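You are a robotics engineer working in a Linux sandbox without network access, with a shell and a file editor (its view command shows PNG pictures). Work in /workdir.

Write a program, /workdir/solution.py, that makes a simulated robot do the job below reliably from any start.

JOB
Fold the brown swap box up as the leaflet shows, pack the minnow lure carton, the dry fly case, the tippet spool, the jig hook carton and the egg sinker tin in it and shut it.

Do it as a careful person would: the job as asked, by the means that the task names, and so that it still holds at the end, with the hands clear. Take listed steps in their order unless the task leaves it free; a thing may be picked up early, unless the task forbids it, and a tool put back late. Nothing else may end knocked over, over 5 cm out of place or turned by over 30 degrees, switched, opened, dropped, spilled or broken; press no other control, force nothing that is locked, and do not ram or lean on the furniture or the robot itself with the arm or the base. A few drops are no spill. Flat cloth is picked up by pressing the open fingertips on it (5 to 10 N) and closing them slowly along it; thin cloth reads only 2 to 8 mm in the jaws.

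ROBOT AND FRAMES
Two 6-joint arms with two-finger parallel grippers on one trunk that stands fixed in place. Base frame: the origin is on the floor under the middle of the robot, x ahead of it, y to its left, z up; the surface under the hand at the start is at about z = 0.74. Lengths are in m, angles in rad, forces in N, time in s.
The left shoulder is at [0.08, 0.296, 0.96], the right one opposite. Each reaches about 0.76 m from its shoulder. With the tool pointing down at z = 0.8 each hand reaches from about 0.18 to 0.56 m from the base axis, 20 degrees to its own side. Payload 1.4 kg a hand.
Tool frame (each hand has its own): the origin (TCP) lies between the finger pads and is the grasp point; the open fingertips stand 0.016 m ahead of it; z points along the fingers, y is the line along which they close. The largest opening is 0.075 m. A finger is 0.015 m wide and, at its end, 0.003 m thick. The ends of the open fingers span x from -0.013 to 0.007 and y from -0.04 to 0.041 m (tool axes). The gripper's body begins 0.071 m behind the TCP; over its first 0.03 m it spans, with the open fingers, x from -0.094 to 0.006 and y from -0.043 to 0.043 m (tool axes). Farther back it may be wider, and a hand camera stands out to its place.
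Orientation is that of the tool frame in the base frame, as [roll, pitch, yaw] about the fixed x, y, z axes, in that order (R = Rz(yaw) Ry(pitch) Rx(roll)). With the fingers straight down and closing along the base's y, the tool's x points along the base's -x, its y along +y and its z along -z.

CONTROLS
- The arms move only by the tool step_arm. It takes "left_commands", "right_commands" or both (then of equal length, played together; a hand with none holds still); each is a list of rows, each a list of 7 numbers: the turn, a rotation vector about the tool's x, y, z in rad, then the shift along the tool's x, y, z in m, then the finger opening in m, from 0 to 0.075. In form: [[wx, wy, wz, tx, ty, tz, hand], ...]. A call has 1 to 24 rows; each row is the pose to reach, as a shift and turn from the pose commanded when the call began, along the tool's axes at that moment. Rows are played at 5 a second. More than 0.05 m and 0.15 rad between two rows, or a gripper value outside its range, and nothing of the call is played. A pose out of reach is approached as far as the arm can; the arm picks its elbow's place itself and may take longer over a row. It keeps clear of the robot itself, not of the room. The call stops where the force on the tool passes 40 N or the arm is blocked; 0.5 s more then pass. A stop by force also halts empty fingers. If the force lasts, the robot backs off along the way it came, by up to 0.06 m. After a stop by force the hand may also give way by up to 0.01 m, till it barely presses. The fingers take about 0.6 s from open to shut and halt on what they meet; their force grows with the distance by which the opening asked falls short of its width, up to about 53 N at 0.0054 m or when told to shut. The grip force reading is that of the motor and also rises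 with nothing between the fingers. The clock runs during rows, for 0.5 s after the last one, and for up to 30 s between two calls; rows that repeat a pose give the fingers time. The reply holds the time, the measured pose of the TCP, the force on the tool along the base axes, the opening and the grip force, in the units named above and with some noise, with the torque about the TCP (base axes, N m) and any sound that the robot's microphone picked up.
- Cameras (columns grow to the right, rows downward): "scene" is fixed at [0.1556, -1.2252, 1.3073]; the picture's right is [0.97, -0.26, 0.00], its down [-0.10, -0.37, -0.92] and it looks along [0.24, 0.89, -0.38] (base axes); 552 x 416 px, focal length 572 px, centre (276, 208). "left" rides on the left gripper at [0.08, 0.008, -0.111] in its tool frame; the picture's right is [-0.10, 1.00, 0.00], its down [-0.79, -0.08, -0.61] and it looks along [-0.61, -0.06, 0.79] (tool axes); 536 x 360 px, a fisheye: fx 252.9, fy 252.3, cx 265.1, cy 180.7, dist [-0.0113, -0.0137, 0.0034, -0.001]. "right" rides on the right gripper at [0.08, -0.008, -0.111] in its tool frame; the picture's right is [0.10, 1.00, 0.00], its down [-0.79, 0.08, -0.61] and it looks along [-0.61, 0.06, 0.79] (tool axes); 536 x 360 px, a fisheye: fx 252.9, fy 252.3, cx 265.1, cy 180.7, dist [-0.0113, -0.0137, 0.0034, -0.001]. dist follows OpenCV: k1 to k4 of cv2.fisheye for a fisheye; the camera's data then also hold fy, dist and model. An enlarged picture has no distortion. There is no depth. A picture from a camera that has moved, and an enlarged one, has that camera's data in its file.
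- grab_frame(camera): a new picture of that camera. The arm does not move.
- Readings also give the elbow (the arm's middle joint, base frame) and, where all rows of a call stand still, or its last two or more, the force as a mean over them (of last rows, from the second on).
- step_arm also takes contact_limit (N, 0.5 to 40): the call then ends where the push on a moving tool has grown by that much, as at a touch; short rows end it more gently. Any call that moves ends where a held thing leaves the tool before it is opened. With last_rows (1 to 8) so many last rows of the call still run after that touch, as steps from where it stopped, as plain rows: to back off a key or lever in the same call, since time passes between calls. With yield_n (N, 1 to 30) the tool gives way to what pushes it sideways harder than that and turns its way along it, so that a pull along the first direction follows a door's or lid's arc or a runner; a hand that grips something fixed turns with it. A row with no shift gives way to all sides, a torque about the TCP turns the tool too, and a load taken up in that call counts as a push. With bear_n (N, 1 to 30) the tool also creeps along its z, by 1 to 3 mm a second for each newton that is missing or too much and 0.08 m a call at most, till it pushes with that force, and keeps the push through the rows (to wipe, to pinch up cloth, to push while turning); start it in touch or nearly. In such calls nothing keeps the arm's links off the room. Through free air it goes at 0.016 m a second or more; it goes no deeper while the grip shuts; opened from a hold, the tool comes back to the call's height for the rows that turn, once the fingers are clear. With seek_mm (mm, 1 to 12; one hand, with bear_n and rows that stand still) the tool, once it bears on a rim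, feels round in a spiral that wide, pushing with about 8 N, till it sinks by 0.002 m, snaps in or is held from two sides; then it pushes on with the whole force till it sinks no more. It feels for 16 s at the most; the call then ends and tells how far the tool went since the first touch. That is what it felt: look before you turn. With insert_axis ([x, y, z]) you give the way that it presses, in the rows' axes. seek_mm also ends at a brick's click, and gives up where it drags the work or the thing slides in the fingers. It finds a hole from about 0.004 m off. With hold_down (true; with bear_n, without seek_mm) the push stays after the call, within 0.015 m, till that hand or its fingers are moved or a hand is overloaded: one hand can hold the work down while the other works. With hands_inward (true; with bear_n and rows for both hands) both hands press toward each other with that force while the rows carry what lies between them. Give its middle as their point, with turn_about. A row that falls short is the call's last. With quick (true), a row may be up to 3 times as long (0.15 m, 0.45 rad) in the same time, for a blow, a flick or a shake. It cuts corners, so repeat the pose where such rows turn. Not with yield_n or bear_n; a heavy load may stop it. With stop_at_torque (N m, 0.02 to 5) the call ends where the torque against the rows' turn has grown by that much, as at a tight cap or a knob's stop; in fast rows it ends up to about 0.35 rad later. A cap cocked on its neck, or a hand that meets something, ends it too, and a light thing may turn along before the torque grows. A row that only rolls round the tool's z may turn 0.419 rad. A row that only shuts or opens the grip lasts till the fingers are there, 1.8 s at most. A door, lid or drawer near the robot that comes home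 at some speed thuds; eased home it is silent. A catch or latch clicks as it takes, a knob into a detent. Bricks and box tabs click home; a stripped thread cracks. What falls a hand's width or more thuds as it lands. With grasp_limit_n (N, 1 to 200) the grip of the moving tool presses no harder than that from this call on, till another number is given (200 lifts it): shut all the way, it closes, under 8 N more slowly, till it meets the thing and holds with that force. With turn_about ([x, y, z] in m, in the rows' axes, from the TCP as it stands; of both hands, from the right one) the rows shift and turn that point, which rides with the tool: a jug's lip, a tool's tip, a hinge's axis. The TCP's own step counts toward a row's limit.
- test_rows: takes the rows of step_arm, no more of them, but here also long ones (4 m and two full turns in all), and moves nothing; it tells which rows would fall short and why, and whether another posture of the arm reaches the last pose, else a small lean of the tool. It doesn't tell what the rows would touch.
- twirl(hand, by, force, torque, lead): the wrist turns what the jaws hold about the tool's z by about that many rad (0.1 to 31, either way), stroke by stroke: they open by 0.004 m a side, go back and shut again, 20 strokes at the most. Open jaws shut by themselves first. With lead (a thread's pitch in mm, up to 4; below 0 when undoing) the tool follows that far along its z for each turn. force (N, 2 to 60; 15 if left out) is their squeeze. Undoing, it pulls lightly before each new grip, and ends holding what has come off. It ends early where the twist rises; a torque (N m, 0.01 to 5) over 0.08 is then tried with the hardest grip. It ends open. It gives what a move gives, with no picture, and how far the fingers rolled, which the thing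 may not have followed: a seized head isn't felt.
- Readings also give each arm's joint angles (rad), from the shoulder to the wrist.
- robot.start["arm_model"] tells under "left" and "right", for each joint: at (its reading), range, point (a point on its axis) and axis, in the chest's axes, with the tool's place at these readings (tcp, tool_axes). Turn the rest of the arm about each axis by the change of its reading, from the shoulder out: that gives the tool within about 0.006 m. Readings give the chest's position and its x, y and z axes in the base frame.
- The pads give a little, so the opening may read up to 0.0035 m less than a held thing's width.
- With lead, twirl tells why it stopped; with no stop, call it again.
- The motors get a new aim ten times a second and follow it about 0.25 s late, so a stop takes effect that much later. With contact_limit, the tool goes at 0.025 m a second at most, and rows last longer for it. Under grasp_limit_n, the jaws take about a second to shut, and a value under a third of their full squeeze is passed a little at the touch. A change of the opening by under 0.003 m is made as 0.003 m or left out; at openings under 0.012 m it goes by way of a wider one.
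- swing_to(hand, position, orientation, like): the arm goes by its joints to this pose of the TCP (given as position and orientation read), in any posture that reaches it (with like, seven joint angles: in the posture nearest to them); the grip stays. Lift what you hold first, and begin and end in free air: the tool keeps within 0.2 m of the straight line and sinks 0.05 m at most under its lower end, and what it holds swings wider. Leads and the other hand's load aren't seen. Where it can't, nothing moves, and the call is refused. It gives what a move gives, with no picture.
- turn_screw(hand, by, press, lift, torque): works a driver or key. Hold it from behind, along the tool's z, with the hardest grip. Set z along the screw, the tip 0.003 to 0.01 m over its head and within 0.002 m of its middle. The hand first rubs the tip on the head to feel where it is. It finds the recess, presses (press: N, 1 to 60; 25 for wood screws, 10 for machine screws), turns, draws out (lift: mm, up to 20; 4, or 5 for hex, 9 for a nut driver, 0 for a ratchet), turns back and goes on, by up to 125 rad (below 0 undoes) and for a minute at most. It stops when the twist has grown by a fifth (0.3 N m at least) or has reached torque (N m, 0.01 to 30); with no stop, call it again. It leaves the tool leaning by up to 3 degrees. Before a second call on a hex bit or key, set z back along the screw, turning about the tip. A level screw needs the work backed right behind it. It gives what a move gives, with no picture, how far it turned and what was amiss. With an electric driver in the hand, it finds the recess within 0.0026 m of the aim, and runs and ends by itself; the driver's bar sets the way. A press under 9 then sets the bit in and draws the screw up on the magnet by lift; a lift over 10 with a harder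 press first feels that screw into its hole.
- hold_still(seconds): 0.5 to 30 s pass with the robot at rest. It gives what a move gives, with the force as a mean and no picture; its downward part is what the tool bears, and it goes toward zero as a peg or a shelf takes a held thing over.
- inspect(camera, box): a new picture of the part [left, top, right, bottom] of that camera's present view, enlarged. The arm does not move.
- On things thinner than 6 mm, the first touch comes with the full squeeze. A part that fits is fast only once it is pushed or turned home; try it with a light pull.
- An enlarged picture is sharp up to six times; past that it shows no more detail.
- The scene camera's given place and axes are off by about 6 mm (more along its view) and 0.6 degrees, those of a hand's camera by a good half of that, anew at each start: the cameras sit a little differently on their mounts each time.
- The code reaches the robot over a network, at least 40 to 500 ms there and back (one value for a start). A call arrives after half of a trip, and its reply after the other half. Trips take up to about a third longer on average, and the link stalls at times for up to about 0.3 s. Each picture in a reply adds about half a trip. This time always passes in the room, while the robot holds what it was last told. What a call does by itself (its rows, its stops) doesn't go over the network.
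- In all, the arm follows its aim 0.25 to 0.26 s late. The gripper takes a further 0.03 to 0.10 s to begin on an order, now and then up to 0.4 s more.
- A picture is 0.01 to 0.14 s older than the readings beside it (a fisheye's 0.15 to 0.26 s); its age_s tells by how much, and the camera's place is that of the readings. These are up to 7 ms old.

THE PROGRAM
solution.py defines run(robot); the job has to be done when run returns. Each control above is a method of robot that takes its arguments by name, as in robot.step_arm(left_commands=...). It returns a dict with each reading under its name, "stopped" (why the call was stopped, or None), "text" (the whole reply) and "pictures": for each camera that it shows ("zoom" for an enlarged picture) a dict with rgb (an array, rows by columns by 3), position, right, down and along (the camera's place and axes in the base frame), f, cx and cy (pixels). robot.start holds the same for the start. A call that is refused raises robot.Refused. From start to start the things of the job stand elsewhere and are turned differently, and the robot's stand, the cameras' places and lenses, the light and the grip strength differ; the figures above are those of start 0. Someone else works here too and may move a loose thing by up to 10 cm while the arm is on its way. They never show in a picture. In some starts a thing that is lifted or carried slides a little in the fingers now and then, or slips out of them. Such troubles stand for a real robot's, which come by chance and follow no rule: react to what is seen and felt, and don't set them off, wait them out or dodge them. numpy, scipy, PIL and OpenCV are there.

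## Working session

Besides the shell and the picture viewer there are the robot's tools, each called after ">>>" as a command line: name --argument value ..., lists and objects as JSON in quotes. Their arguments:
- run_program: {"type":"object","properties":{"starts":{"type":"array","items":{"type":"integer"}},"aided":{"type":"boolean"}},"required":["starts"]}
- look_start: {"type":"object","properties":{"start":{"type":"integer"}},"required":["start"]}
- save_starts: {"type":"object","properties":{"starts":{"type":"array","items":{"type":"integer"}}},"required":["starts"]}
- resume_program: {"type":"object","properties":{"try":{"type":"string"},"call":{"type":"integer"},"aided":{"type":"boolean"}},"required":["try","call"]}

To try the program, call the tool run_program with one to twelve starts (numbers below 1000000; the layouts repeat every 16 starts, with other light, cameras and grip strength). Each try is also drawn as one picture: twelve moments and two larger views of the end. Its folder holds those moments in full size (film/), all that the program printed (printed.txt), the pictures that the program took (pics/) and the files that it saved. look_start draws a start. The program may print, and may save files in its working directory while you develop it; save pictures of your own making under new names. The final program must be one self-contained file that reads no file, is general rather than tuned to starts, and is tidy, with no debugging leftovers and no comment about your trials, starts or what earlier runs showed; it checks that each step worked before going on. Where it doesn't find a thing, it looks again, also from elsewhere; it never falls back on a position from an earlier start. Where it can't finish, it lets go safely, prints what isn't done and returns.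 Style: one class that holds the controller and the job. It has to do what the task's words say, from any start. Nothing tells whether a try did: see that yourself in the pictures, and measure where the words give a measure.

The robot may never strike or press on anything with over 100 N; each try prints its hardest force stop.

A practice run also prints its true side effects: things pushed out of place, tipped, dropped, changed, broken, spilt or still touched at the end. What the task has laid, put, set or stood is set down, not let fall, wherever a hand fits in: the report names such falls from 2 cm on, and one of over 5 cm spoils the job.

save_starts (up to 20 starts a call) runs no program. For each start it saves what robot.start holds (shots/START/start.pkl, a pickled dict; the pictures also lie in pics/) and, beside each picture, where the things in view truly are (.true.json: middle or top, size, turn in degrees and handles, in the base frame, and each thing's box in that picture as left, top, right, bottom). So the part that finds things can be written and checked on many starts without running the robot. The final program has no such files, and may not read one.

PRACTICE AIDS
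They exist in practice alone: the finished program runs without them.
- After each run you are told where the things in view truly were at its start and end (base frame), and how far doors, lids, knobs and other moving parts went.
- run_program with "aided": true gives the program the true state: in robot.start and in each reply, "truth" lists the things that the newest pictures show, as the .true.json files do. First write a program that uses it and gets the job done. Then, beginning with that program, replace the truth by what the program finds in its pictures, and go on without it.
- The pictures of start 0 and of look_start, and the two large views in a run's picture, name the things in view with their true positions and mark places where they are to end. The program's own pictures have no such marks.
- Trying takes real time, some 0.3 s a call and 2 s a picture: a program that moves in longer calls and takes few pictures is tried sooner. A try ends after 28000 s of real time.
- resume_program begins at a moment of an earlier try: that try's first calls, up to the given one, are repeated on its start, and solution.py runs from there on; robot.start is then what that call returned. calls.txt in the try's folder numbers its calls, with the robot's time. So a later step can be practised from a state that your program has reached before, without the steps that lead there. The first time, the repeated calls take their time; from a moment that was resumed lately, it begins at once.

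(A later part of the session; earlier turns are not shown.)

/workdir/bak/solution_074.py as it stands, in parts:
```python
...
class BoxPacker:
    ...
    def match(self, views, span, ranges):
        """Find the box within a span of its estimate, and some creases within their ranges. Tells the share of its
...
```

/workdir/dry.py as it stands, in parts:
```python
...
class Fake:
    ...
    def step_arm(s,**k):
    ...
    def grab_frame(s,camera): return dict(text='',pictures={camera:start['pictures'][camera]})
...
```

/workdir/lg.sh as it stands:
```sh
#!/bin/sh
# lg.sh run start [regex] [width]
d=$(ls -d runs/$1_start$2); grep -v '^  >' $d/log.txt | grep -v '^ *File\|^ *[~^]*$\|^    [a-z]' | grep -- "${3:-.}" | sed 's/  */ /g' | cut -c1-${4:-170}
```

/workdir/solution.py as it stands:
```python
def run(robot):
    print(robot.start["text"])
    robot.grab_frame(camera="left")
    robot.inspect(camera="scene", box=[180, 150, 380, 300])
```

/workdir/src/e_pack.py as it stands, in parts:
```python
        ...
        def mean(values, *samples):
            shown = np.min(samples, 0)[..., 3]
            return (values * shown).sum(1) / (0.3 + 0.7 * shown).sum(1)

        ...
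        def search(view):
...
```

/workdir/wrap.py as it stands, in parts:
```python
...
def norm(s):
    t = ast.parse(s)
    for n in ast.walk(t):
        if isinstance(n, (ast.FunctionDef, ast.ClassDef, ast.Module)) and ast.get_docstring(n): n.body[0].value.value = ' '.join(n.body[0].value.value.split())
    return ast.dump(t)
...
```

>>> resume_program --try "074_start320005" --call 402

```text
start 320005: the program ran to its end; ended at 711 s after 2 calls; force stops 1, the hardest at 96 N; side effects: swap box right side is still touched; swap box inner is still touched; picture: runs/075_start320005/film.png
truly, at the start (base frame, m): brown swap box middle [0.5, -0.14, 0.741], turned -180.0 degrees; minnow lure carton middle [0.618, 0.172, 0.76], turned -89.0 degrees; brown swap box inside top [0.5, -0.142, 0.743], turned -180.0 degrees; dry fly case middle [0.532, 0.21, 0.757], turned -89.0 degrees; tippet spool middle [0.403, 0.249, 0.757], turned -157.0 degrees; jig hook carton middle [0.534, 0.118, 0.757], turned -89.0 degrees; egg sinker tin middle [0.433, 0.094, 0.758], turned 47.0 degrees; brown swap box right side middle [0.377, -0.14, 0.741], turned to 0.0 degrees (shut 90.0, open 0.0); brown swap box right front ear middle [0.377, -0.035, 0.741], turned to -0.0 degrees (shut 90.0, open 0.0); brown swap box right back ear middle [0.377, -0.243, 0.741], turned to 0.0 degrees (shut 90.0, open 0.0); brown swap box front wall middle [0.5, -0.037, 0.741], turned to -0.0 degrees (shut 90.0, open 0.0); brown swap box back wall middle [0.5, -0.244, 0.741], turned to -0.0 degrees (shut 90.0, open 0.0); brown swap box right lid wing middle [0.387, -0.344, 0.741], turned to 0.0 degrees (shut 90.0, open 0.0); brown swap box wall top middle [0.5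, -0.012, 0.741], turned to -0.0 degrees (shut 90.0, open 0.0); brown swap box inner wall middle [0.5, 0.012, 0.741], turned to 0.0 degrees (shut 90.0, open 0.0); brown swap box lid middle [0.5, -0.342, 0.741], turned to 0.0 degrees (shut 90.0, open 0.0)
truly, at the end (base frame, m): brown swap box middle [0.42, -0.135, 0.742], turned 179.0 degrees; minnow lure carton middle [0.618, 0.172, 0.76], turned -89.0 degrees; brown swap box inside top [0.42, -0.136, 0.743], turned 179.0 degrees; dry fly case middle [0.532, 0.21, 0.757], turned -89.0 degrees; tippet spool middle [0.403, 0.249, 0.757], turned -157.0 degrees; jig hook carton middle [0.534, 0.118, 0.757], turned -89.0 degrees; egg sinker tin middle [0.433, 0.094, 0.758], turned 47.0 degrees; brown swap box front wall middle [0.422, -0.046, 0.762], turned to 70.6 degrees (shut 90.0, open 0.0); brown swap box wall top middle [0.422, -0.038, 0.786], turned to 9.6 degrees (shut 90.0, open 0.0); brown swap box right side middle [0.319, -0.133, 0.763], turned to 89.8 degrees (shut 90.0, open 0.0); brown swap box inner wall middle [0.423, -0.036, 0.81], turned to 4.0 degrees (shut 90.0, open 0.0); brown swap box right back ear middle [0.342, -0.209, 0.763], turned to 94.6 degrees (shut 90.0, open 0.0); brown swap box right front ear middle [0.348, -0.056, 0.763], turned to 92.5 degrees (shut 90.0, open 0.0); brown swap box left front ear middle [0.498, -0.06, 0.765], turned to 93.7 degrees (shut 90.0, open 0.0); brown swap box back wall middle [0.418, -0.238, 0.742], turned to 0.0 degrees (shut 90.0, open 0.0); brown swap box left side middle [0.523, -0.137, 0.763], turned to 86.5 degrees (shut 90.0, open 0.0)
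truly, parts that move: brown swap box right side turns from 90 (shut) to 0 (open) degrees: 0 at the start, 0 to 140.2 on the way, 89.8 at the end; brown swap box right front ear turns from 90 (shut) to 0 (open) degrees: -0 at the start, -12.3 to 154.6 on the way, 92.5 at the end; brown swap box right back ear turns from 90 (shut) to 0 (open) degrees: 0 at the start, -12.3 to 158.1 on the way, 94.6 at the end; brown swap box front wall turns from 90 (shut) to 0 (open) degrees: -0 at the start, -0.6 to 90.8 on the way, 70.6 at the end; brown swap box back wall turns from 90 (shut) to 0 (open) degrees: -0 at the start, -0 to 1.4 on the way, 0 at the end; brown swap box right lid wing turns from 90 (shut) to 0 (open) degrees: 0 at the start, 0 to 0 on the way, 0 at the end; brown swap box wall top turns from 90 (shut) to 0 (open) degrees: -0 at the start, -0 to 20.3 on the way, 9.6 at the end; brown swap box inner wall turns from 90 (shut) to 0 (open) degrees: 0 at the start, 0 to 13.4 on the way, 4 at the end
time_s: 710.8
left_position: [0.4174, -0.0544, 0.7701]
left_orientation: [3.107, 0.173, 3.103]
left_ft_force: [1.5, 1.0, 0.8]
left_mean force: [-0.94, 6.28, 16.64]
left_wrist_torque: [0.07, 0.1, 0.0]
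left_finger_gap: 0.0288
left_grip_force: 0.0
left_joint angles: [0.77, 1.168, 0.0, 0.838, 1.031, 1.712, 0.726]
left_elbow: [0.2489, 0.1169, 1.0639]
right_position: [0.3126, -0.1622, 0.7781]
right_orientation: [-3.063, 0.681, -1.573]
right_ft_force: [-0.6, -1.9, 0.9]
right_mean force: [-0.83, -0.16, 26.43]
right_wrist_torque: [0.17, -0.06, -0.08]
right_finger_gap: 0.0021
right_grip_force: 50.0
right_joint angles: [0.276, 0.255, 0.0, 2.539, 0.037, 0.949, -1.166]
right_elbow: [0.143, -0.276, 1.2151]
left joints allow a turn about the tool's z of: [2.094, -1.222]
chest position: [0.0001, 0.0, 0.9601]
chest axes: [[1.0, 0.0, 0.0], [0.0, 1.0, 0.0], [0.0, 0.0, 1.0]]
stops so far: 1, the hardest at 96 N
stopped in row 10 (left hand): the force on the tool passed its limit at 96 N (the readings are from after the stop); the commanded pose is now the measured one
```

View /workdir/runs/075_start320005/film.png

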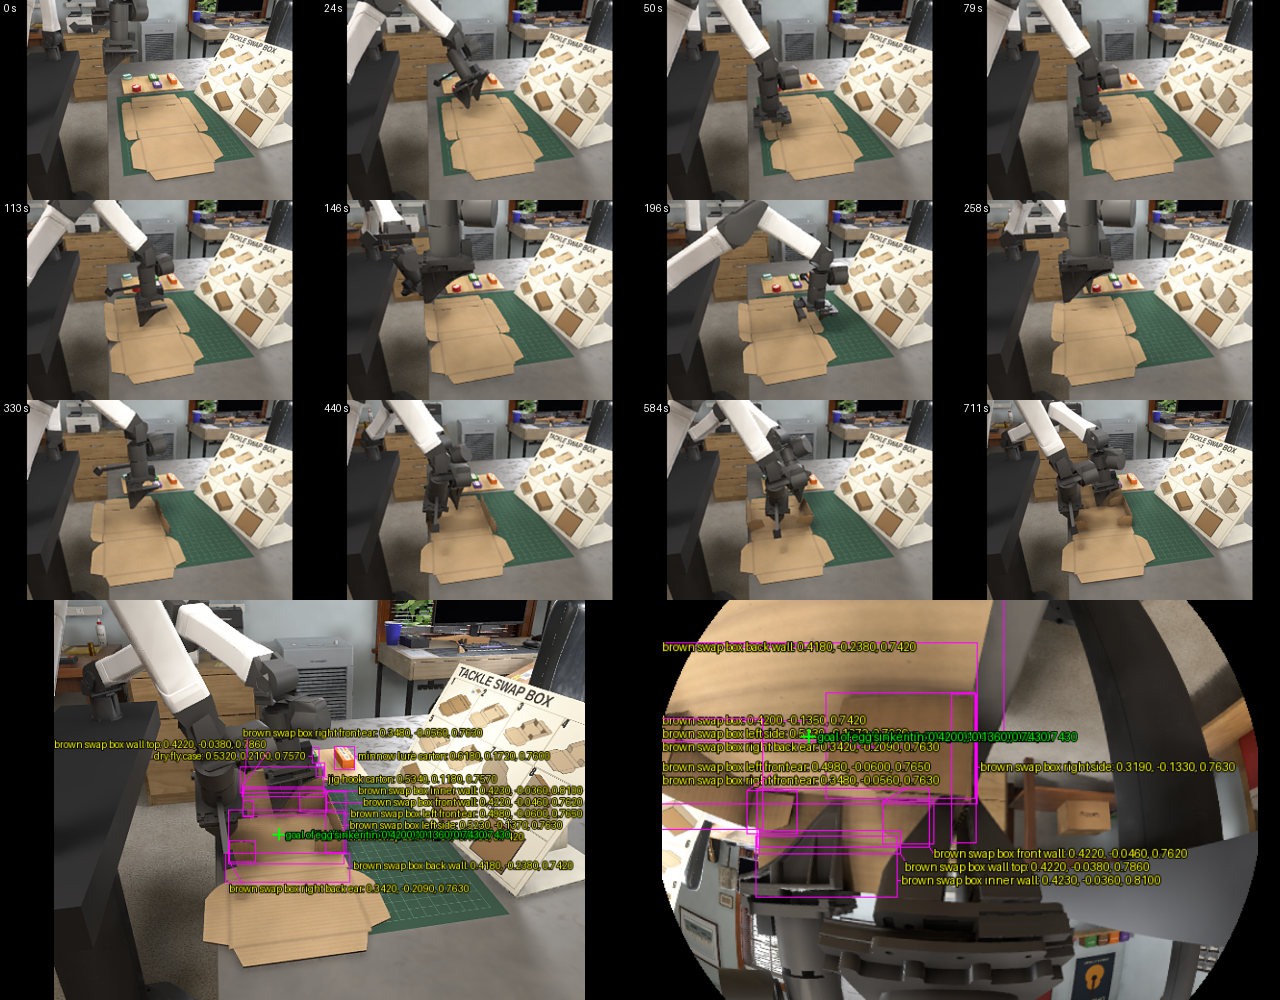

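```bash
cd /workdir && cp bak/solution_074.py solution.py; ls runs/075_start320005/ runs/075_start320005/pics | tail -12; grep -n "def look" -A70 src/b_core.py | head -130; cat exp/f2.py
```

```text
calls.txt
film
film.png
pics
printed.txt
solution.py

runs/075_start320005/pics:
448_left.json
448_left.png
449_zoom.json
449_zoom.png
761:    def look(self, *hands, **ranges):
762-        """Bring the estimate up to date from the scene camera and some hands' cameras; for one or two creases that have
763-        changed, give the least, the usual and the greatest angle. In doubt, search wider, then from elsewhere."""
764-        self.loosen(0.004, 2)
765-        self.last_ranges = ranges or self.last_ranges
766-        for name, (_, usual, _) in ranges.items():
767-            self.expect(name, usual, 2)
768-        for attempt in range(3):
769-            views = [self.zoom(self.world((0, -0.05, 0.04)), 0.26 + 0.05 * attempt), *map(self.shoot, hands)]
770-            share, lead = self.match(views, 0.016, ranges)
771-            if share <= AGREEING:
772-                self.loosen(0.02, 8)
773-                share, lead = self.match(views, 0.11, ranges)
774-            if share > AGREEING and (lead > 5 or attempt or not hands):
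775-                return
776-            spot = self.crease(min(ranges)).point if share > AGREEING else self.world((0, 0.06 * attempt - 0.03, 0))
777-            ranges = ranges if share > AGREEING else self.doubts()
778-            for hand in hands:
779-                self.oversee(hand, spot, 0.12)
780-        raise RuntimeError("the box is not to be made out")
781-
782-    def oversee(self, hand, point, least, turn=0, tilt=0, sway=0):
783-        """Go to the nearest pose in free air, from some distance on, in which a hand's camera has a point between
784-        the open fingers. Tells whether there is one."""
785-        room, (x, y, _) = self.surroundings(hand), point - self.arms[hand].points[0]
786-        for distance in least + np.arange(0, 0.13, 0.02):
787-            steep = max(tilt, np.clip((math.hypot(x, y) + 0.5 * distance - 0.48) / 0.0045, 0, 50))
788-            R = rz(math.degrees(math.atan2(y, x))) @ ry(-steep) @ rx(sway) @ rz(turn) @ DOWN
789-            q, reach = self.solve(hand, point - distance * R[:, 2], R)
790-            if reach > 0.03 and room(q, OPEN) > 0.03:
791-                try:
792-                    self.swing(hand, pose(point - distance * R[:, 2], R, OPEN))
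793-                    return True
794-                except RuntimeError:
795-                    pass
796-        return False
797-
798-    def survey(self, hand):
799-        """After a mishap, find the box and its doubtful creases again from above."""
800-        self.relax(3, *(name for name in NAMES[1:] if self.angle(name) > 3))
801-        self.oversee(hand, self.world((0, -0.03, 0.03)), 0.15)
802-        self.look(hand, **self.doubts())
803-
804-    def calibrate(self, hand):
805-        """Learn an arm's errors from pictures of the blank in several postures."""
806-        def agrees(place=None):
807-            agree, count = self.fit_box(view, 0.7, place)
808-            return agree >= max(30, 0.7 * count)
809-
810-        if hand in self.calibrated:
811-            return
812-        self.withdraw(OTHER[hand])
813-        mount, agreed, side = ARM[hand].mount, 0, np.sign(PARK[hand][1])
814-        for x, y, distance, turn, tilt, sway in (
815-                (-.02, 0, .13, 0, 0, 0), (-.02, -.02, .08, 60, 20, 25), (0, .03, .08, 95, 10, -25),
816-                (.06, .03, .13, 0, 40, 0), (0, .01, .06, -50, 20, -30), (-.03, .05, .1, -90, 0, 20),
817-                (-.03, .03, .04, 0, 10, 0), (.02, .07, .07, -60, 0, 0), (.02, .07, .07, 60, 0, 0),
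818-                (.04, .05, .1, 20, 0, -20), (.04, .05, .1, -20, 0, 20)):
819-            if agreed < 7 and self.oversee(hand, self.world((x, side * y, 0)), distance, turn, tilt, sway):
820-                view = self.shoot(hand)
821-                rough = self.P[mount, mount][4, 4] > 0.001 ** 2
822-                self.fit(view, self.finger_edges, [14, 8, 4, 2, 2] if rough else [2, 2])
823-                if agrees():
824-                    agreed += 1
825-                else:
826-                    self.look()
827-                    agreed += any(map(agrees, [None] + self.likely_places([view], 0.04)))
828-        if agreed < 3:
829-            raise RuntimeError("the %s hand's camera does not make out the blank" % hand)
830-        self.calibrated.add(hand)
831-
SNAPS = ()
def main(b):
    steps(b)
```

```bash
cd /workdir && python3 -c "
from PIL import Image
a=Image.open('runs/075_start320005/pics/448_left.png').convert('RGB');b=Image.open('runs/075_start320005/pics/449_zoom.png').convert('RGB')
print(a.size,b.size)
a=a.resize((804,540));b=b.resize((int(b.width*540/b.height),540))
m=Image.new('RGB',(a.width+b.width,540));m.paste(a,(0,0));m.paste(b,(a.width,0));m.save('v/knock.jpg',quality=88)
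"; cat mk.py; ls exp; cat ls.sh; grep -n "under\|upright" -A28 runs/072_start160027/log.txt | cut -c1-200 | sed -n 1,45p
```

```text
(536, 360) (552, 416)
import sys,base64,zlib,glob,pickle
# mk.py exp.py [ckfile]
src=''.join(open(f).read() for f in sorted(glob.glob('src/*.py')))
ck=''
if len(sys.argv)>2:
    raw=open(sys.argv[2],'rb').read(); ck=base64.b85encode(zlib.compress(raw)).decode(); print('resume at call',pickle.loads(raw)['n'])
open('solution.py','w').write(src+'\nCHECK = %r\n'%ck+open('dev/harness.py').read()+open('dev/common.py').read()+open(sys.argv[1]).read())
e10.py
e11.py
e11b.py
e12.py
e13.py
e14.py
e15.py
e16.py
e17.py
e18.py
e19.py
e20.py
e21.py
e22.py
e23.py
e24.py
e25.py
e26.py
e27.py
e28.py
e4.py
e5.py
e6.py
e7.py
e8.py
e9.py
f1.py
f2.py
f3.py
#!/bin/sh
# ls.sh run start : short log (troubles only)
sh lg.sh $1 $2 . 200 | grep "MARK\|TROUBLE\|GAVE\|STOP\|TEXT\|Error\|span\|sync .* False\|arrange -\|fit .* -0.0[0-9]*[5-9]\|look [0-9]* 0\.[0-6]" | sed 's/stopped in row/r/; s/; the command.*//; s/ real.*//' | cut -c1-${3:-130} | awk '/^MARK/{printf "%s %s | ", $2, $3; m=1; next} {if(m)print ""; m=0; print} END{print ""}'
104:# 306 under left t 643.2 tip [  0.1 154.7  18.2] miss [ 0.3  5.9 -2.8] [1.3 0.1 0.9] F [-6.5  6.1  3. ] gap 0.0 grip 40.3
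105:# 308 upright left t 650.5 tip [ 0.7 80.9 53.3] miss [0.9 1.7 2. ] [ 0.3 -0.6  0.4] F [-5.3  7.1  2.4] gap 0.0 grip 40.5
106-  look 0312 0.90 lead inf  d 3 1 -0 at 406 -190 0 front 44/?
107-  look 0316 0.88 322/354 222/263  d -0 -1 0 at 405 -191 0 
108-  > 319 [-2. 88. 68.] miss [-2.  5. -9.] ff [ 0. -2.  0.] gap 0.0 40.6
109-  > 320 [ 3. 75. 82.] miss [ 3. -3.  5.] ff [-0.2 -3.2  0.4] gap 0.0 40.5
110-  > 321 [ 1. 69. 84.] miss [ 2. -3.  8.] ff [-0.3 -4.1 -0.9] gap 0.0041 0.0
111-  > 322 [ 0. 61. 81.] miss [ 1. -7.  8.] ff [-0.1 -5.3 -3.3] gap 0.0107 0.0
112-  > 323 [-1. 57. 78.] miss [-1. -6.  8.] ff [ 0.  -4.2 -4.6] gap 0.0218 1.3
113-  > 324 [-1. 51. 73.] miss [-1. -8.  5.] ff [ 0.3 -3.2 -6. ] gap 0.0348 0.8
114-  > 325 [-2. 48. 63.] miss [-2. -6. -0.] ff [ 0.3 -1.4 -6.5] gap 0.0492 2.3
115-  > 326 [-2. 47. 57.] miss [-2. -4. -1.] ff [ 0. -2. -6.] gap 0.0462 1.2
116-  > 327 [-2. 47. 53.] miss [-1. -1. -0.] ff [ 0.2 -4.  -6. ] gap 0.0414 1.2
117-  > 328 [-2. 46. 46.] miss [-2. -1. -1.] ff [ 0.3 -4.  -6.1] gap 0.0414 0.1
118-  > 329 [-2. 45. 44.] miss [-2. -1.  3.] ff [ 0.5 -4.  -6.1] gap 0.0414 0.7
119-  > 330 [-2. 47. 40.] miss [-2. -0.  5.] ff [ 0.8 -4.  -7. ] gap 0.0385 0.5
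120-# 331 STOP stopped in row 1 (left hand): the held thing left the tool; the commanded pose is now the 
121-  remark sync left True
122-  remark sync right True
123-  > 334 [ 1. 48. 41.] miss [0. 0. 0.] ff [ 1.2 -4.  -8.3] gap 0.0363 3.0
124-  > 335 [-1. 50. 36.] miss [-0. -2. 10.] ff [ 1.2 -3.  -7. ] gap 0.0326 5.1
125-# 336 STOP stopped in row 2 (left hand): the held thing left the tool; the commanded pose is now the 
126-  remark sync left True
127-  remark sync right True
128-  > 339 [ 1. 54. 36.] miss [ 0.  0. -0.] ff [ 1.7 -2.  -7. ] gap 0.0278 5.2
129-# 340 STOP stopped in row 7 (left hand): the force on the tool passed its limit at 40 N (the readings
130-  remark sync left True
131-  remark sync right True
132-# 343 down left t 698.7 tip [ 0.1 65.6  5.8] miss [ 0.3 -0.4  0.7] [-0.1 -0.1  0. ] F [0.  0.5 0.4] gap 0.0274 grip 3.5
133-# 344 squeeze left t 701.1 tip [-1.  74.7  3.9] miss [-0.8 -3.5  0.1] [-1.2  0.8 -0.2] F [ 0.4  1.8 10. ] gap 0.0085 grip 57.2
```

View /workdir/v/knock.jpg

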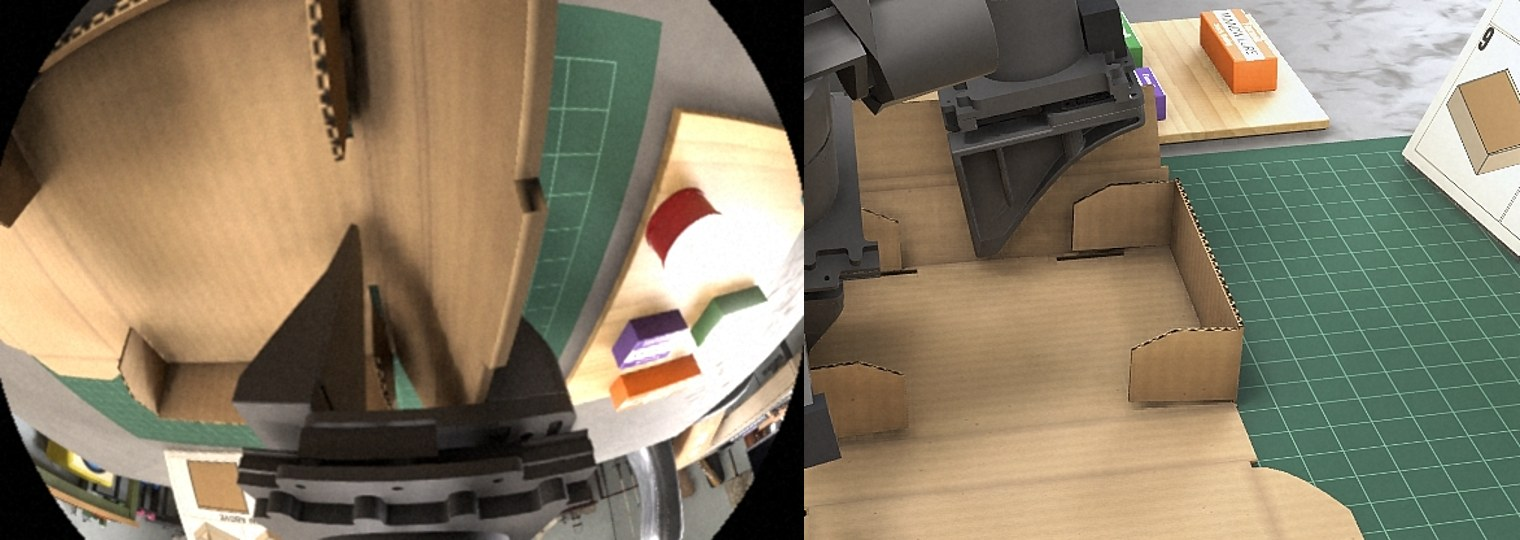

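```bash
cd /workdir && python3 - <<'EOF'
import glob,re
rows=[]
for f in sorted(glob.glob('runs/0[5-7]*/log.txt')):
    L=open(f,errors='ignore').read().splitlines(); mark=''
    for i,l in enumerate(L):
        if 'MARK' in l: mark=l[:40]
        m=re.search(r'# (\d+) STOP stopped(.*?):.*passed its limit at (\d+) N',l)
        if m:
            nxt=[x for x in L[i+1:i+6] if x.startswith('#')]
            rows.append((f.split('/')[1],m.group(1),m.group(2),int(m.group(3)),mark,(nxt[0][:60] if nxt else '')))
for r in rows:
    if r[3]>44 or 'down' not in r[5]: print(r)
print(len(rows), len(glob.glob('runs/0[5-7]*/log.txt')))
print(sorted(r[3] for r in rows if 'down' in r[5]))
EOF
grep -n "UP)\|UP,\|\* UP" src/c_fold.py src/d_lid.py src/e_pack.py src/b_core.py | grep "move\|follow\|together" | cut -c1-200
```

```text
('051_start14', '162', ' (right hand)', 40, 'MARK find 1 1.0 real 1 cpu 1', "# 162 TEXT ['stopped (right hand): the force on the tool pas")
('051_start8', '192', ' in row 15 (right hand)', 40, 'MARK find 1 1.0 real 1 cpu 1', '# 192 pinch right t 288.9 tip [110.3 -56.   18. ] miss [0. 0')
('053_start8', '154', ' in row 16 (right hand)', 40, 'MARK find 1 1.0 real 1 cpu 0', '# 156 pinch right t 248.3 tip [112.3 -53.8  15. ] miss [0. 0')
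('055_start0', '406', ' in row 7 (left hand)', 40, 'MARK fold_ears 354 689.3 real 765 cpu 21', '# 407 STOP stopped (left hand): the held thing left the tool')
('056_start4', '92', ' (right hand)', 40, 'MARK find 1 1.0 real 1 cpu 1', "# 92 TEXT ['stopped (right hand): the force on the tool pass")
('056_start6', '219', ' (right hand)', 40, 'MARK find 1 1.0 real 1 cpu 1', "# 219 TEXT ['stopped (right hand): the force on the tool pas")
('057_start24', '171', ' (right hand)', 40, 'MARK find 1 0.9 real 1 cpu 0', "# 171 TEXT ['stopped (right hand): the force on the tool pas")
('058_start24', '151', ' in row 9 (right hand)', 40, 'MARK find 1 0.9 real 1 cpu 1', '# 153 pinch right t 214.9 tip [115.7 -55.   11.4] miss [0. 0')
('058_start36', '345', ' in row 7 (left hand)', 45, 'MARK fold_ears 289 627.1 real 788 cpu 19', '# 348 down left t 718.3 tip [ 0.9 65.6  4. ] miss [ 0.3 -0.4')
('058_start45', '146', ' (right hand)', 40, 'MARK find 1 1.1 real 1 cpu 1', "# 146 TEXT ['stopped (right hand): the force on the tool pas")
('062_start53', '121', ' in row 7 (right hand)', 51, 'MARK find 1 0.9 real 1 cpu 1', '# 141 pinch right t 203.2 tip [100.9 -58.3   0.6] miss [-6.6')
('062_start53', '588', ' in row 2 (left hand)', 40, 'MARK fold_wings 549 1020.4 real 2155 cpu', '')
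('063_start73', '114', ' in row 16 (right hand)', 40, 'MARK find 1 1.1 real 1 cpu 0', '# 116 pinch right t 218.1 tip [114.9 -54.1  14.3] miss [0. 0')
('063_start73', '261', ' (right hand)', 40, 'MARK find 1 1.1 real 1 cpu 0', "# 261 TEXT ['stopped (right hand): the force on the tool pas")
('068_start154', '95', ' in row 16 (right hand)', 40, 'MARK find 1 1.0 real 1 cpu 1', '# 97 pinch right t 165.9 tip [111.7 -54.3  13.6] miss [0. 0.')
47 131
[40, 40, 40, 40, 40, 40, 40, 40, 40, 40, 40, 40, 40, 40, 40, 40, 40, 40, 40, 40, 40, 40, 40, 40, 40, 41, 41, 41, 42, 43, 43, 44, 45]
src/c_fold.py:30:        if not any(self.move(hand, pose(poses[4].p, force=-share * force * UP)) for share in (1, 0.9, 0.75)):
src/c_fold.py:46:        self.move(hand, pose(self.tool(hand)[0] + 0.06 * UP))
src/c_fold.py:102:                self.move(hand, pose(force=-18 * UP))
src/c_fold.py:144:            self.move(hand, *way, pose(force=-18 * UP), step=0.008)
src/c_fold.py:403:        self.move("right", pose(), pose(spot + 0.04 * UP, rot(self.crease("front").axis * 0.12) @ R), step=0.01)
src/c_fold.py:406:        self.move("right", pose(spot, R), pose(force=-20 * UP), step=0.008)
src/c_fold.py:459:            self.move("left", pose(gap=gap), *[pose(foot, R, gap, -13 * UP, finger=1)] * 3, step=0.008)
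src/c_fold.py:462:            self.move("left", *[pose(spot, R, 0, -8 * UP)] * 4, *[pose(spot, rocked, 0, -8 * UP)] * 3)
src/d_lid.py:44:        self.move("left", pose(), pose(spot + 0.035 * UP, rot(self.crease("back").axis * 0.05) @ R), step=0.01)
src/d_lid.py:47:        self.move("left", pose(spot, R), pose(force=-18 * UP), step=0.008)
```

```bash
cd /workdir && cat > solution.py <<'EOF'
import numpy as np
from scipy.spatial.transform import Rotation as Ro
def run(robot):
    s = robot.start
    print(s["text"])
    p0, R0 = np.array(s["left_position"]), Ro.from_euler("xyz", s["left_orientation"])
    p1, R1 = np.array([0.4174, -0.0544, 0.7701]), Ro.from_euler("xyz", [3.107, 0.173, 3.103])
    n = int(np.ceil(np.linalg.norm(p1 - p0) / 0.0036))
    rows = []
    for i in range(1, n + 7):
        t = min(1, i / n)
        d = (p1 - p0) * t - np.array([0, 0, 0.0036]) * max(0, i - n)
        rows.append([*map(float, (R0.inv() * R1).as_rotvec() * t), *map(float, R0.inv().apply(d)), 0.029])
    rows += rows[-1:] * 2
    print(len(rows))
    print(robot.step_arm(left_commands=rows)["text"])
    robot.grab_frame(camera="left")
EOF
```

```text
(no output)
```

>>> resume_program --try "074_start320005" --call 401

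```text
start 320005: the program ran to its end; ended at 713 s after 2 calls; force stops 0; side effects: swap box is still touched; swap box front is still touched; swap box roll is still touched; swap box inner is still touched; swap box right side is still touched; picture: runs/076_start320005/film.png
truly, at the start (base frame, m): brown swap box middle [0.5, -0.14, 0.741], turned -180.0 degrees; minnow lure carton middle [0.618, 0.172, 0.76], turned -89.0 degrees; brown swap box inside top [0.5, -0.142, 0.743], turned -180.0 degrees; dry fly case middle [0.532, 0.21, 0.757], turned -89.0 degrees; tippet spool middle [0.403, 0.249, 0.757], turned -157.0 degrees; jig hook carton middle [0.534, 0.118, 0.757], turned -89.0 degrees; egg sinker tin middle [0.433, 0.094, 0.758], turned 47.0 degrees; brown swap box right side middle [0.377, -0.14, 0.741], turned to 0.0 degrees (shut 90.0, open 0.0); brown swap box right front ear middle [0.377, -0.035, 0.741], turned to -0.0 degrees (shut 90.0, open 0.0); brown swap box right back ear middle [0.377, -0.243, 0.741], turned to 0.0 degrees (shut 90.0, open 0.0); brown swap box front wall middle [0.5, -0.037, 0.741], turned to -0.0 degrees (shut 90.0, open 0.0); brown swap box back wall middle [0.5, -0.244, 0.741], turned to -0.0 degrees (shut 90.0, open 0.0); brown swap box right lid wing middle [0.387, -0.344, 0.741], turned to 0.0 degrees (shut 90.0, open 0.0); brown swap box wall top middle [0.5, -0.012, 0.741], turned to -0.0 degrees (shut 90.0, open 0.0); brown swap box inner wall middle [0.5, 0.012, 0.741], turned to 0.0 degrees (shut 90.0, open 0.0); brown swap box lid middle [0.5, -0.342, 0.741], turned to 0.0 degrees (shut 90.0, open 0.0)
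truly, at the end (base frame, m): brown swap box middle [0.42, -0.135, 0.741], turned 179.0 degrees; minnow lure carton middle [0.618, 0.172, 0.76], turned -89.0 degrees; brown swap box inside top [0.42, -0.137, 0.743], turned 179.0 degrees; dry fly case middle [0.532, 0.21, 0.757], turned -89.0 degrees; tippet spool middle [0.403, 0.249, 0.757], turned -157.0 degrees; jig hook carton middle [0.534, 0.118, 0.757], turned -89.0 degrees; egg sinker tin middle [0.433, 0.094, 0.758], turned 47.0 degrees; brown swap box front wall middle [0.422, -0.041, 0.759], turned to 54.2 degrees (shut 90.0, open 0.0); brown swap box wall top middle [0.422, -0.027, 0.78], turned to 23.8 degrees (shut 90.0, open 0.0); brown swap box right side middle [0.318, -0.133, 0.763], turned to 89.7 degrees (shut 90.0, open 0.0); brown swap box inner wall middle [0.422, -0.027, 0.804], turned to 13.4 degrees (shut 90.0, open 0.0); brown swap box right back ear middle [0.341, -0.21, 0.763], turned to 94.6 degrees (shut 90.0, open 0.0); brown swap box right front ear middle [0.347, -0.056, 0.763], turned to 92.5 degrees (shut 90.0, open 0.0); brown swap box left front ear middle [0.497, -0.06, 0.765], turned to 93.7 degrees (shut 90.0, open 0.0); brown swap box back wall middle [0.418, -0.238, 0.741], turned to 0.0 degrees (shut 90.0, open 0.0); brown swap box left side middle [0.523, -0.137, 0.763], turned to 86.5 degrees (shut 90.0, open 0.0)
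truly, parts that move: brown swap box right side turns from 90 (shut) to 0 (open) degrees: 0 at the start, 0 to 140.2 on the way, 89.7 at the end; brown swap box right front ear turns from 90 (shut) to 0 (open) degrees: -0 at the start, -12.3 to 154.6 on the way, 92.5 at the end; brown swap box right back ear turns from 90 (shut) to 0 (open) degrees: 0 at the start, -12.3 to 158.1 on the way, 94.6 at the end; brown swap box front wall turns from 90 (shut) to 0 (open) degrees: -0 at the start, -0.6 to 90.8 on the way, 54.2 at the end; brown swap box back wall turns from 90 (shut) to 0 (open) degrees: -0 at the start, -0 to 1.4 on the way, 0 at the end; brown swap box right lid wing turns from 90 (shut) to 0 (open) degrees: 0 at the start, 0 to 0 on the way, 0 at the end; brown swap box wall top turns from 90 (shut) to 0 (open) degrees: -0 at the start, -0 to 23.8 on the way, 23.8 at the end; brown swap box inner wall turns from 90 (shut) to 0 (open) degrees: 0 at the start, 0 to 13.4 on the way, 13.4 at the end
time_s: 708.3
left_position: [0.4186, -0.0691, 0.8086]
left_orientation: [-2.873, 0.202, -3.133]
left_ft_force: [-6.5, 6.8, 25.1]
left_wrist_torque: [0.23, 0.18, 0.0]
left_finger_gap: 0.0283
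left_grip_force: 0.1
left_joint angles: [0.723, 0.908, 0.0, 1.218, 0.689, 1.503, 0.714]
left_elbow: [0.2311, 0.1489, 1.1229]
right_position: [0.309, -0.1648, 0.7736]
right_orientation: [-3.075, 0.663, -1.578]
right_ft_force: [-0.5, 0.5, 19.4]
right_wrist_torque: [0.19, 0.11, -0.21]
right_finger_gap: 0.0021
right_grip_force: 50.7
right_joint angles: [0.279, 0.267, 0.0, 2.545, 0.038, 0.963, -1.171]
right_elbow: [0.1459, -0.275, 1.215]
left joints allow a turn about the tool's z of: [2.793, -1.222]
chest position: [-0.0004, 0.0002, 0.9601]
chest axes: [[1.0, 0.0, 0.0006], [0.0, 1.0, -0.0002], [-0.0006, 0.0002, 1.0]]
20
time_s: 712.9
left_position: [0.4196, -0.0438, 0.7583]
left_orientation: [3.056, 0.182, 3.096]
left_ft_force: [-6.4, 3.9, 27.3]
left_mean force: [-7.02, 4.83, 27.1]
left_wrist_torque: [-0.34, 0.16, 0.06]
left_finger_gap: 0.03
left_grip_force: 6.6
left_joint angles: [0.766, 1.189, 0.0, 0.843, 1.03, 1.754, 0.723]
left_elbow: [0.2509, 0.1159, 1.0582]
right_position: [0.309, -0.1648, 0.7735]
right_orientation: [-3.077, 0.663, -1.58]
right_ft_force: [0.2, 0.4, 23.0]
right_mean force: [-0.26, -0.21, 21.09]
right_wrist_torque: [0.03, 0.11, -0.21]
right_finger_gap: 0.0021
right_grip_force: 50.2
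right_joint angles: [0.278, 0.267, 0.0, 2.543, 0.038, 0.963, -1.169]
right_elbow: [0.1459, -0.275, 1.215]
left joints allow a turn about the tool's z of: [2.793, -1.222]
chest position: [-0.0008, 0.0003, 0.96]
chest axes: [[1.0, 0.0, 0.0007], [0.0, 1.0, -0.0002], [-0.0007, 0.0002, 1.0]]
```

```bash
cd /workdir && cp bak/solution_074.py solution.py && python3 - <<'EOF'
import glob,re
import numpy as np
out=[]
for f in sorted(glob.glob('runs/0[5-7]*/log.txt')):
    if f.split('/')[1][:3]<'056': continue
    L=open(f,errors='ignore').read().splitlines()
    seq=[]
    for i,l in enumerate(L):
        m=re.match(r'\s+> (\d+) \[(.*?)\] miss \[(.*?)\] ff \[(.*?)\] gap (\S+) (\S+)',l)
        if m:
            seq.append((int(m.group(1)),np.array(m.group(2).split(),float),np.array(m.group(3).split(),float),np.array(m.group(4).split(),float),float(m.group(6))))
        elif ' down left' in l and seq:
            rest=L[i:i+60]; k=0; clicked=False
            for x in rest:
                if 'click' in x: clicked=True;break
                if ' squeeze ' in x: k+=1
                if 'look' in x: break
            out.append((seq[-1][1][2],f.split('/')[1],len(seq),seq[-1][1],seq[-1][3],max(s[1][2] for s in seq),max(s[4] for s in seq[-5:]),clicked,k))
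            seq=[]
        elif 'look' in l or 'MARK' in l: seq=[]
out.sort(key=lambda r:r[0])
print(len(out)); 
for r in out[:3]+out[-16:]: print(r[1:])
print('not clicked'); 
for r in out:
    if not r[7]: print(r[1:])
print(np.percentile([r[5] for r in out],[0,10,50,90,97,100]))
print(np.bincount([r[8] for r in out]))
EOF
grep -n "inner\|\"top\"\|\"front\"" src/a_geo.py | head
```

```text
104
('057_start9', 15, array([-1., 57., 15.]), array([ 1.1, -2. , -5.6]), np.float64(73.0), 4.3, True, 2)
('068_start154', 15, array([ 0., 56., 18.]), array([ 0.1, -2. , -5.7]), np.float64(78.0), 2.8, True, 1)
('058_start35', 15, array([-0., 57., 19.]), array([ 1.1, -2. , -6.7]), np.float64(83.0), 4.5, True, 1)
('063_start59', 15, array([ 4., 54., 35.]), array([ 1.6, -2. , -6.4]), np.float64(82.0), 6.5, True, 1)
('064_start94', 15, array([ 2., 52., 35.]), array([ 0.3, -2.1, -6. ]), np.float64(83.0), 4.8, True, 1)
('068_start151', 15, array([ 2., 54., 35.]), array([ 0.7, -2. , -6.7]), np.float64(81.0), 5.6, True, 2)
('056_start13', 15, array([ 2., 54., 36.]), array([ 0.2, -2. , -5.9]), np.float64(79.0), 5.7, True, 4)
('057_start25', 15, array([ 3., 53., 36.]), array([ 0.5, -2. , -6.3]), np.float64(81.0), 3.6, True, 4)
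('058_start36', 15, array([ 2., 53., 36.]), array([ 0.3, -2. , -5.3]), np.float64(81.0), 6.9, True, 2)
('068_start206', 15, array([ 5., 53., 36.]), array([ 0.4, -2. , -5. ]), np.float64(83.0), 4.7, True, 1)
('072_start160027', 15, array([ 1., 54., 36.]), array([ 1.7, -2. , -7. ]), np.float64(84.0), 5.2, True, 1)
('063_start65', 15, array([ 6., 55., 37.]), array([ 0.6, -2. , -6.2]), np.float64(81.0), 4.8, True, 1)
('063_start71', 15, array([ 2., 53., 37.]), array([ 0.9, -2. , -6.6]), np.float64(81.0), 4.2, True, 3)
('067_start142', 15, array([ 1., 50., 37.]), array([ 0.9, -2. , -6.2]), np.float64(80.0), 5.9, True, 2)
('068_start152', 15, array([ 4., 53., 37.]), array([ 0.6, -2. , -5.4]), np.float64(81.0), 5.0, True, 1)
('057_start30', 15, array([14., 54., 38.]), array([ 1.2, -2.3,  3.4]), np.float64(38.0), 2.0, True, 0)
('062_start62', 15, array([14., 51., 38.]), array([ 1.5, -2.3,  3.6]), np.float64(38.0), 1.3, True, 5)
('071_start190', 15, array([ 6., 51., 39.]), array([ 0.6, -2. , -6.2]), np.float64(80.0), 5.9, True, 1)
('068_start145', 15, array([ 3., 56., 50.]), array([  4.4,  -1.8, -13.2]), np.float64(83.0), 0.1, False, 1)
not clicked
('062_start62', 15, array([ 1., 53., 24.]), array([ 1.3, -2.2, -7. ]), np.float64(82.0), 4.4, False, 12)
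('057_start30', 15, array([ 3., 53., 32.]), array([ 0.9, -2.2, -7.2]), np.float64(81.0), 4.5, False, 24)
('068_start145', 15, array([ 3., 56., 50.]), array([  4.4,  -1.8, -13.2]), np.float64(83.0), 0.1, False, 1)
[38. 79. 81. 83. 84. 87.]
[ 1 58 30  5  7  1  0  0  0  0  0  0  1  0  0  0  0  0  0  0  0  0  0  0
  1]
134:    add("front", "base", (0, 81.5), (1, 0, 0), both((101.5, 81.5), (102.5, 88), (102.5, 124.3), (98.7, 124.3)))
135:    add("top", "front", (0, 124.3), (1, 0, 0), both((98.7, 124.3), (98.7, 131.2)))
136:    add("inner", "top", (0, 131.2), (1, 0, 0),
```

```bash
cd /workdir && sed -n 134,139p src/a_geo.py; sed -n 20,50p src/c_fold.py; grep -n " upright " -A60 runs/068_start145/log.txt | cut -c1-170 | head -64; python3 - <<'EOF'
import glob,re
import numpy as np
out=[]
for f in sorted(glob.glob('runs/0[5-7]*/log.txt')):
    if f.split('/')[1][:3]<'056': continue
    L=open(f,errors='ignore').read().splitlines()
    seq=[]
    for i,l in enumerate(L):
        m=re.match(r'\s+> (\d+) \[(.*?)\] miss \[(.*?)\] ff \[(.*?)\] gap (\S+) (\S+)',l)
        if m: seq.append(np.r_[np.array(m.group(2).split(),float),np.array(m.group(3).split(),float),np.array(m.group(4).split(),float)])
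        elif ' down left' in l and seq:
            if seq[0][2]>50: out.append(seq)
            seq=[]
        elif 'look' in l or 'MARK' in l: seq=[]
a=np.array(out); np.set_printoptions(precision=1,suppress=True,linewidth=160)
print(a.shape); print(np.c_[a.mean(0)[:,[1,2,4,5,7,8]],a.std(0)[:,[1,2]]])
r=np.hypot(a[:,:,1]-81.5,a[:,:,2]-44.3); print(r.mean(0)); print(r.max(0))
EOF
```

```text
    add("front", "base", (0, 81.5), (1, 0, 0), both((101.5, 81.5), (102.5, 88), (102.5, 124.3), (98.7, 124.3)))
    add("top", "front", (0, 124.3), (1, 0, 0), both((98.7, 124.3), (98.7, 131.2)))
    add("inner", "top", (0, 131.2), (1, 0, 0),
        both((98.7, 131.2), (95.8, 173), (73, 173), (71, 176), (41, 176), (39, 173)))
    add("back", "base", (0, -81.5), (-1, 0, 0), both((97.3, -125), (101.5, -125), (101.5, -81.5)))
    add("lid", "back", (0, -125), (-1, 0, 0),
    def press(self, hand, spot, turns, force, gap=0.0):
        """Come down on a spot of the box and bear on it."""
        def paths():
            for R in turns:
                yield [pose(self.world(spot) + rise * UP, self.facing(R), gap, -push * UP)
                       for rise, push in ((0.075, 0), (0.012, 0), (0, 1), (0, 1), (0, force))]

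        poses = self.approach(hand, paths)
        self.move(hand, *poses[:2])
        self.move(hand, *poses[2:4], step=0.004)
        if not any(self.move(hand, pose(poses[4].p, force=-share * force * UP)) for share in (1, 0.9, 0.75)):
            raise RuntimeError("the %s hand cannot bear on the box" % hand)

    def hold(self, hand):
        """Pin the base to the table with the shut fingertips, from the hand's own side, unless they pin it."""
        way, y, force = (-1, 0.05, 28) if hand == "left" else (1, -0.045, 20)
        if not self.arms[hand].wrench.any():
            self.withdraw(*HANDS)
            self.press(hand, (0, y, 0.001), [lean(way * heading, tilt, way * roll) for heading, tilt, roll in (
                (80, 35, 80), (70, 35, 45), (65, 36, 20), (60, 40, 0), (65, 46, 20))], force)

    def lift_off(self, hand, gap=None):
        """Stop pushing, open the fingers if asked to, and rise."""
        self.move(hand, pose())
        if gap:
            self.move(hand, pose(gap=min(OPEN, max(gap, self.arms[hand].gap + 0.01))), pose())
        self.move(hand, pose(self.tool(hand)[0] + 0.06 * UP))

    def withdraw(self, *hands):
        """Take hands off the box and out of the way."""
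        for hand in hands:
144:# 412 upright left t 784.6 tip [ 0.4 82.3 50.3] miss [ 0.2  3.3 -1.3] [0.5 0.2 0.5] F [-5.4  7.6  1.4] gap 0.0 grip 41.6
145-  look 0416 0.92 lead inf  d 0 2 -1 at 407 -229 -1 front 44/?
146-  look 0420 0.88 277/296 136/171  d -0 -1 1 at 407 -230 -0 
147-  > 423 [-2. 89. 67.] miss [ -2.   6. -11.] ff [-0. -2. -0.] gap 0.0 41.4
148-  > 424 [-0. 79. 76.] miss [-0.  1. -1.] ff [-0.3 -3.1  0.4] gap 0.0 41.3
149-  > 425 [ 1. 70. 83.] miss [ 1. -3.  7.] ff [-0.2 -4.5 -0.7] gap 0.0039 0.0
150-  > 426 [ 1. 62. 80.] miss [ 0. -6.  6.] ff [ 0.1 -5.5 -2.8] gap 0.0112 0.0
151-  > 427 [ 1. 57. 78.] miss [ 1. -5.  7.] ff [ 0.  -4.4 -3.8] gap 0.0221 0.4
152-  > 428 [ 1. 52. 75.] miss [ 1. -6.  7.] ff [-0.  -3.3 -4.8] gap 0.035 0.6
153-  > 429 [ 1. 49. 74.] miss [ 1. -6. 11.] ff [-0.  -1.9 -5.6] gap 0.0487 0.0
154-  > 430 [ 1. 49. 71.] miss [ 1. -2. 12.] ff [-0. -2. -6.] gap 0.0454 0.2
155-  > 431 [-0. 48. 66.] miss [ 0.  1. 13.] ff [ 0.4 -4.  -7.1] gap 0.0412 0.1
156-  > 432 [ 1. 47. 63.] miss [ 1.  1. 17.] ff [ 1.  -4.  -8.3] gap 0.0412 0.0
157-  > 433 [ 1. 47. 61.] miss [ 1.  2. 20.] ff [ 1.7 -4.  -9.9] gap 0.0412 0.1
158-  > 434 [ 0. 49. 57.] miss [ 1.  2. 23.] ff [  2.6  -4.  -12.5] gap 0.0381 0.0
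159-  > 435 [ 2. 52. 54.] miss [ 2.  3. 25.] ff [  3.1  -3.4 -13.2] gap 0.035 0.0
160-  > 436 [ 3. 54. 53.] miss [ 3.  2. 28.] ff [  3.8  -2.7 -13.2] gap 0.0319 0.0
161-  > 437 [ 3. 56. 50.] miss [ 3.  1. 28.] ff [  4.4  -1.8 -13.2] gap 0.0288 0.0
162-# 438 down left t 823.0 tip [ 1.6 68.  44. ] miss [ 1.4 -0.4 39.8] [ 2.7 -3.9 -1.4] F [-6.6  5.8 23.9] gap 0.0294 grip 1.6
163-# 439 squeeze left t 825.4 tip [ 2.5 80.7 45. ] miss [ 2.4  2.9 40.7] [ 3.7 -3.9 -1.3] F [-4.  -1.3 19.2] gap 0.0022 grip 54.0
164-  look 0446 0.88 lead 3  d 1 0 -1 at 408 -230 -1 front 52/? inner -12/?
165-  look 0450 0.86 lead 9  d -1 1 0 at 407 -229 -1 front 45/? inner -27/?
166-  look 0454 0.74 274/296 69/169  d 1 -1 0 at 408 -231 -1 
167-  > 457 [-1. 83. 74.] miss [-1. -0. -3.] ff [-0. -2. -0.] gap 0.0 41.4
168-  > 458 [ 0. 70. 87.] miss [-0. -8. 10.] ff [-0.3 -2.8 -0. ] gap 0.0 41.9
169-  > 459 [-0. 65. 85.] miss [-0. -7.  8.] ff [-0.3 -3.2 -1.4] gap 0.0039 0.0
170-  > 460 [-1. 60. 81.] miss [-1. -8.  7.] ff [-0.2 -3.4 -3.1] gap 0.0109 0.2
171-  > 461 [-2. 58. 75.] miss [-2. -4.  3.] ff [-0.1 -2.  -4.1] gap 0.0218 1.1
172-  > 462 [-1. 57. 70.] miss [-1. -1.  2.] ff [ 0.1 -0.9 -4.9] gap 0.035 0.7
173-  > 463 [-2. 52. 61.] miss [-2. -1. -2.] ff [ 0.3 -0.2 -5.9] gap 0.0498 1.2
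174-  > 464 [-2. 50. 54.] miss [-2. -1. -5.] ff [-0. -2. -6.] gap 0.047 1.6
175-  > 465 [-3. 50. 49.] miss [-3.  2. -4.] ff [-0.1 -4.  -5.7] gap 0.0406 2.4
176-  > 466 [-4. 48. 45.] miss [-3.  2. -2.] ff [ 0.1 -4.  -5.4] gap 0.0406 1.7
177-  > 467 [-2. 48. 41.] miss [-2.  2.  0.] ff [ 0.4 -4.  -5.4] gap 0.0406 1.2
178-  > 468 [-2. 49. 38.] miss [-2.  2.  3.] ff [ 0.7 -4.  -6. ] gap 0.0378 1.7
179-  > 469 [-2. 50. 35.] miss [-2.  1.  5.] ff [ 1.  -4.  -6.9] gap 0.0356 3.0
180-# 470 STOP stopped in row 1 (left hand): the held thing left the tool; the commanded pose is now the 
181-  remark sync left True
182-  remark sync right True
183-  > 473 [ 0. 53. 35.] miss [0. 0. 0.] ff [ 1.5 -3.  -6.3] gap 0.0314 4.7
184-# 474 STOP stopped in row 3 (left hand): the held thing left the tool; the commanded pose is now the 
185-  remark sync left True
186-  remark sync right True
187-  > 477 [ 3. 56. 34.] miss [-0.  0. -0.] ff [ 1.5 -2.  -4.9] gap 0.0277 5.3
188-# 478 down left t 898.8 tip [-1.7 70.1  4.2] miss [-1.9  1.8 -0.1] [ 0.6  0.1 -0.5] F [-1.9  5.7 13.8] gap 0.0274 grip 2.9
189-# 479 squeeze left t 901.1 tip [-0.3 78.5  6. ] miss [-0.5  0.7  1.8] [-0.1  0.1  0.4] F [-4.2  8.3 10.4] gap 0.009 grip 44.4
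190-# 480 down left t 903.4 tip [ 0.  81.5  5.4] miss [-0.   7.7  1.2] [ 1.5 -0.4  0.1] F [ 1.5 -3.  13. ] gap 0.0179 grip 0.1
191-# 481 TEXT ['heard: click, click']
192-# 481 squeeze left t 905.9 tip [ 1.  78.7  6.3] miss [0.8 0.9 2.1] [-0.9  0.3  1.2] F [-4.8 11.8 10.2] gap 0.0098 grip 53.8
193-  look 0494 0.85 411/497 387/438  d 3 -1 -1 at 411 -231 -2 
194-MARK fold_front 500 935.9 real 1356 cpu 49
195-===== fold_back
196-  look 0504 0.86 415/497 311/343  d 1 -1 -0 at 412 -232 -2 
197-  remark arrange 0.01 [ 0.412 -0.232 -2.315]
198-  look 0512 0.84 124/161 77/77  d -4 -4 0 at 408 -236 -2 
199-# 517 arc right t 962.2 tip [   0.2 -268.2   82.6] miss [ 0.1 -4.   0.2] [-0.3 -0.4 -0.5] F [ 1.1 -5.6 -2.6] gap 0.0 grip 40.5
200-# 521 up right t 987.5 tip [ -2.3 -45.2 187.9] miss [-2.   4.  -0.8] [0.6 0.2 0.7] F [ 2.4 -4.4  0.2] gap 0.0 grip 40.9
201-  look 0525 0.81 lead 35  d 2 14 0 at 410 -222 -2 back 37/? lid 11/?
202-  remark arrange 0.011 [  0.41   -0.215 -20.   ]
203-  look 0533 0.85 lead inf  d -3 -10 -1 at 407 -225 -21 back 43/? lid 3/?
204-  look 0538 0.89 146/179 332/359  d -1 1 0 at 406 -224 -20 
(102, 15, 9)
[[87.2 69.1  4.2 -7.9 -2.   0.   1.9  2.4]
 [75.7 78.6 -2.2  1.8 -3.2  0.3  1.9  2.7]
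 [69.7 80.6 -2.8  4.5 -4.  -0.8  1.8  2.4]
 [63.6 79.  -4.2  5.2 -4.8 -2.7  2.2  2. ]
 [58.2 76.7 -4.5  5.6 -4.  -3.9  2.1  1.9]
 [53.3 72.2 -5.   4.7 -3.  -5.1  2.   1.8]
 [50.1 66.2 -4.   2.8 -1.6 -5.8  1.5  2. ]
 [47.7 59.3 -3.   0.6 -2.  -6.   1.4  2.4]
 [47.1 53.1 -0.9  0.1 -4.  -6.1  1.3  2.4]
 [46.  48.6 -0.6  1.6 -4.  -6.1  1.4  2.1]
 [45.2 44.6 -0.8  3.7 -4.  -6.3  1.3  2.3]
 [45.9 40.9 -1.   5.6 -4.  -7.3  1.6  2.4]
 [47.9 36.9 -0.7  4.8 -4.  -8.5  1.7  3.7]
 [50.4 34.3 -0.6  3.2 -3.  -7.8  1.7  4.6]
 [53.7 31.1 -0.1  2.  -2.  -6.9  1.4  4.7]]
[25.5 34.8 38.2 39.1 39.9 39.7 38.3 37.  35.6 35.8 36.3 35.8 34.6 33.  31.1]
[29.9 44.2 43.9 43.8 44.7 44.  44.4 42.1 39.9 39.2 39.6 39.9 38.9 38.9 38.2]
```

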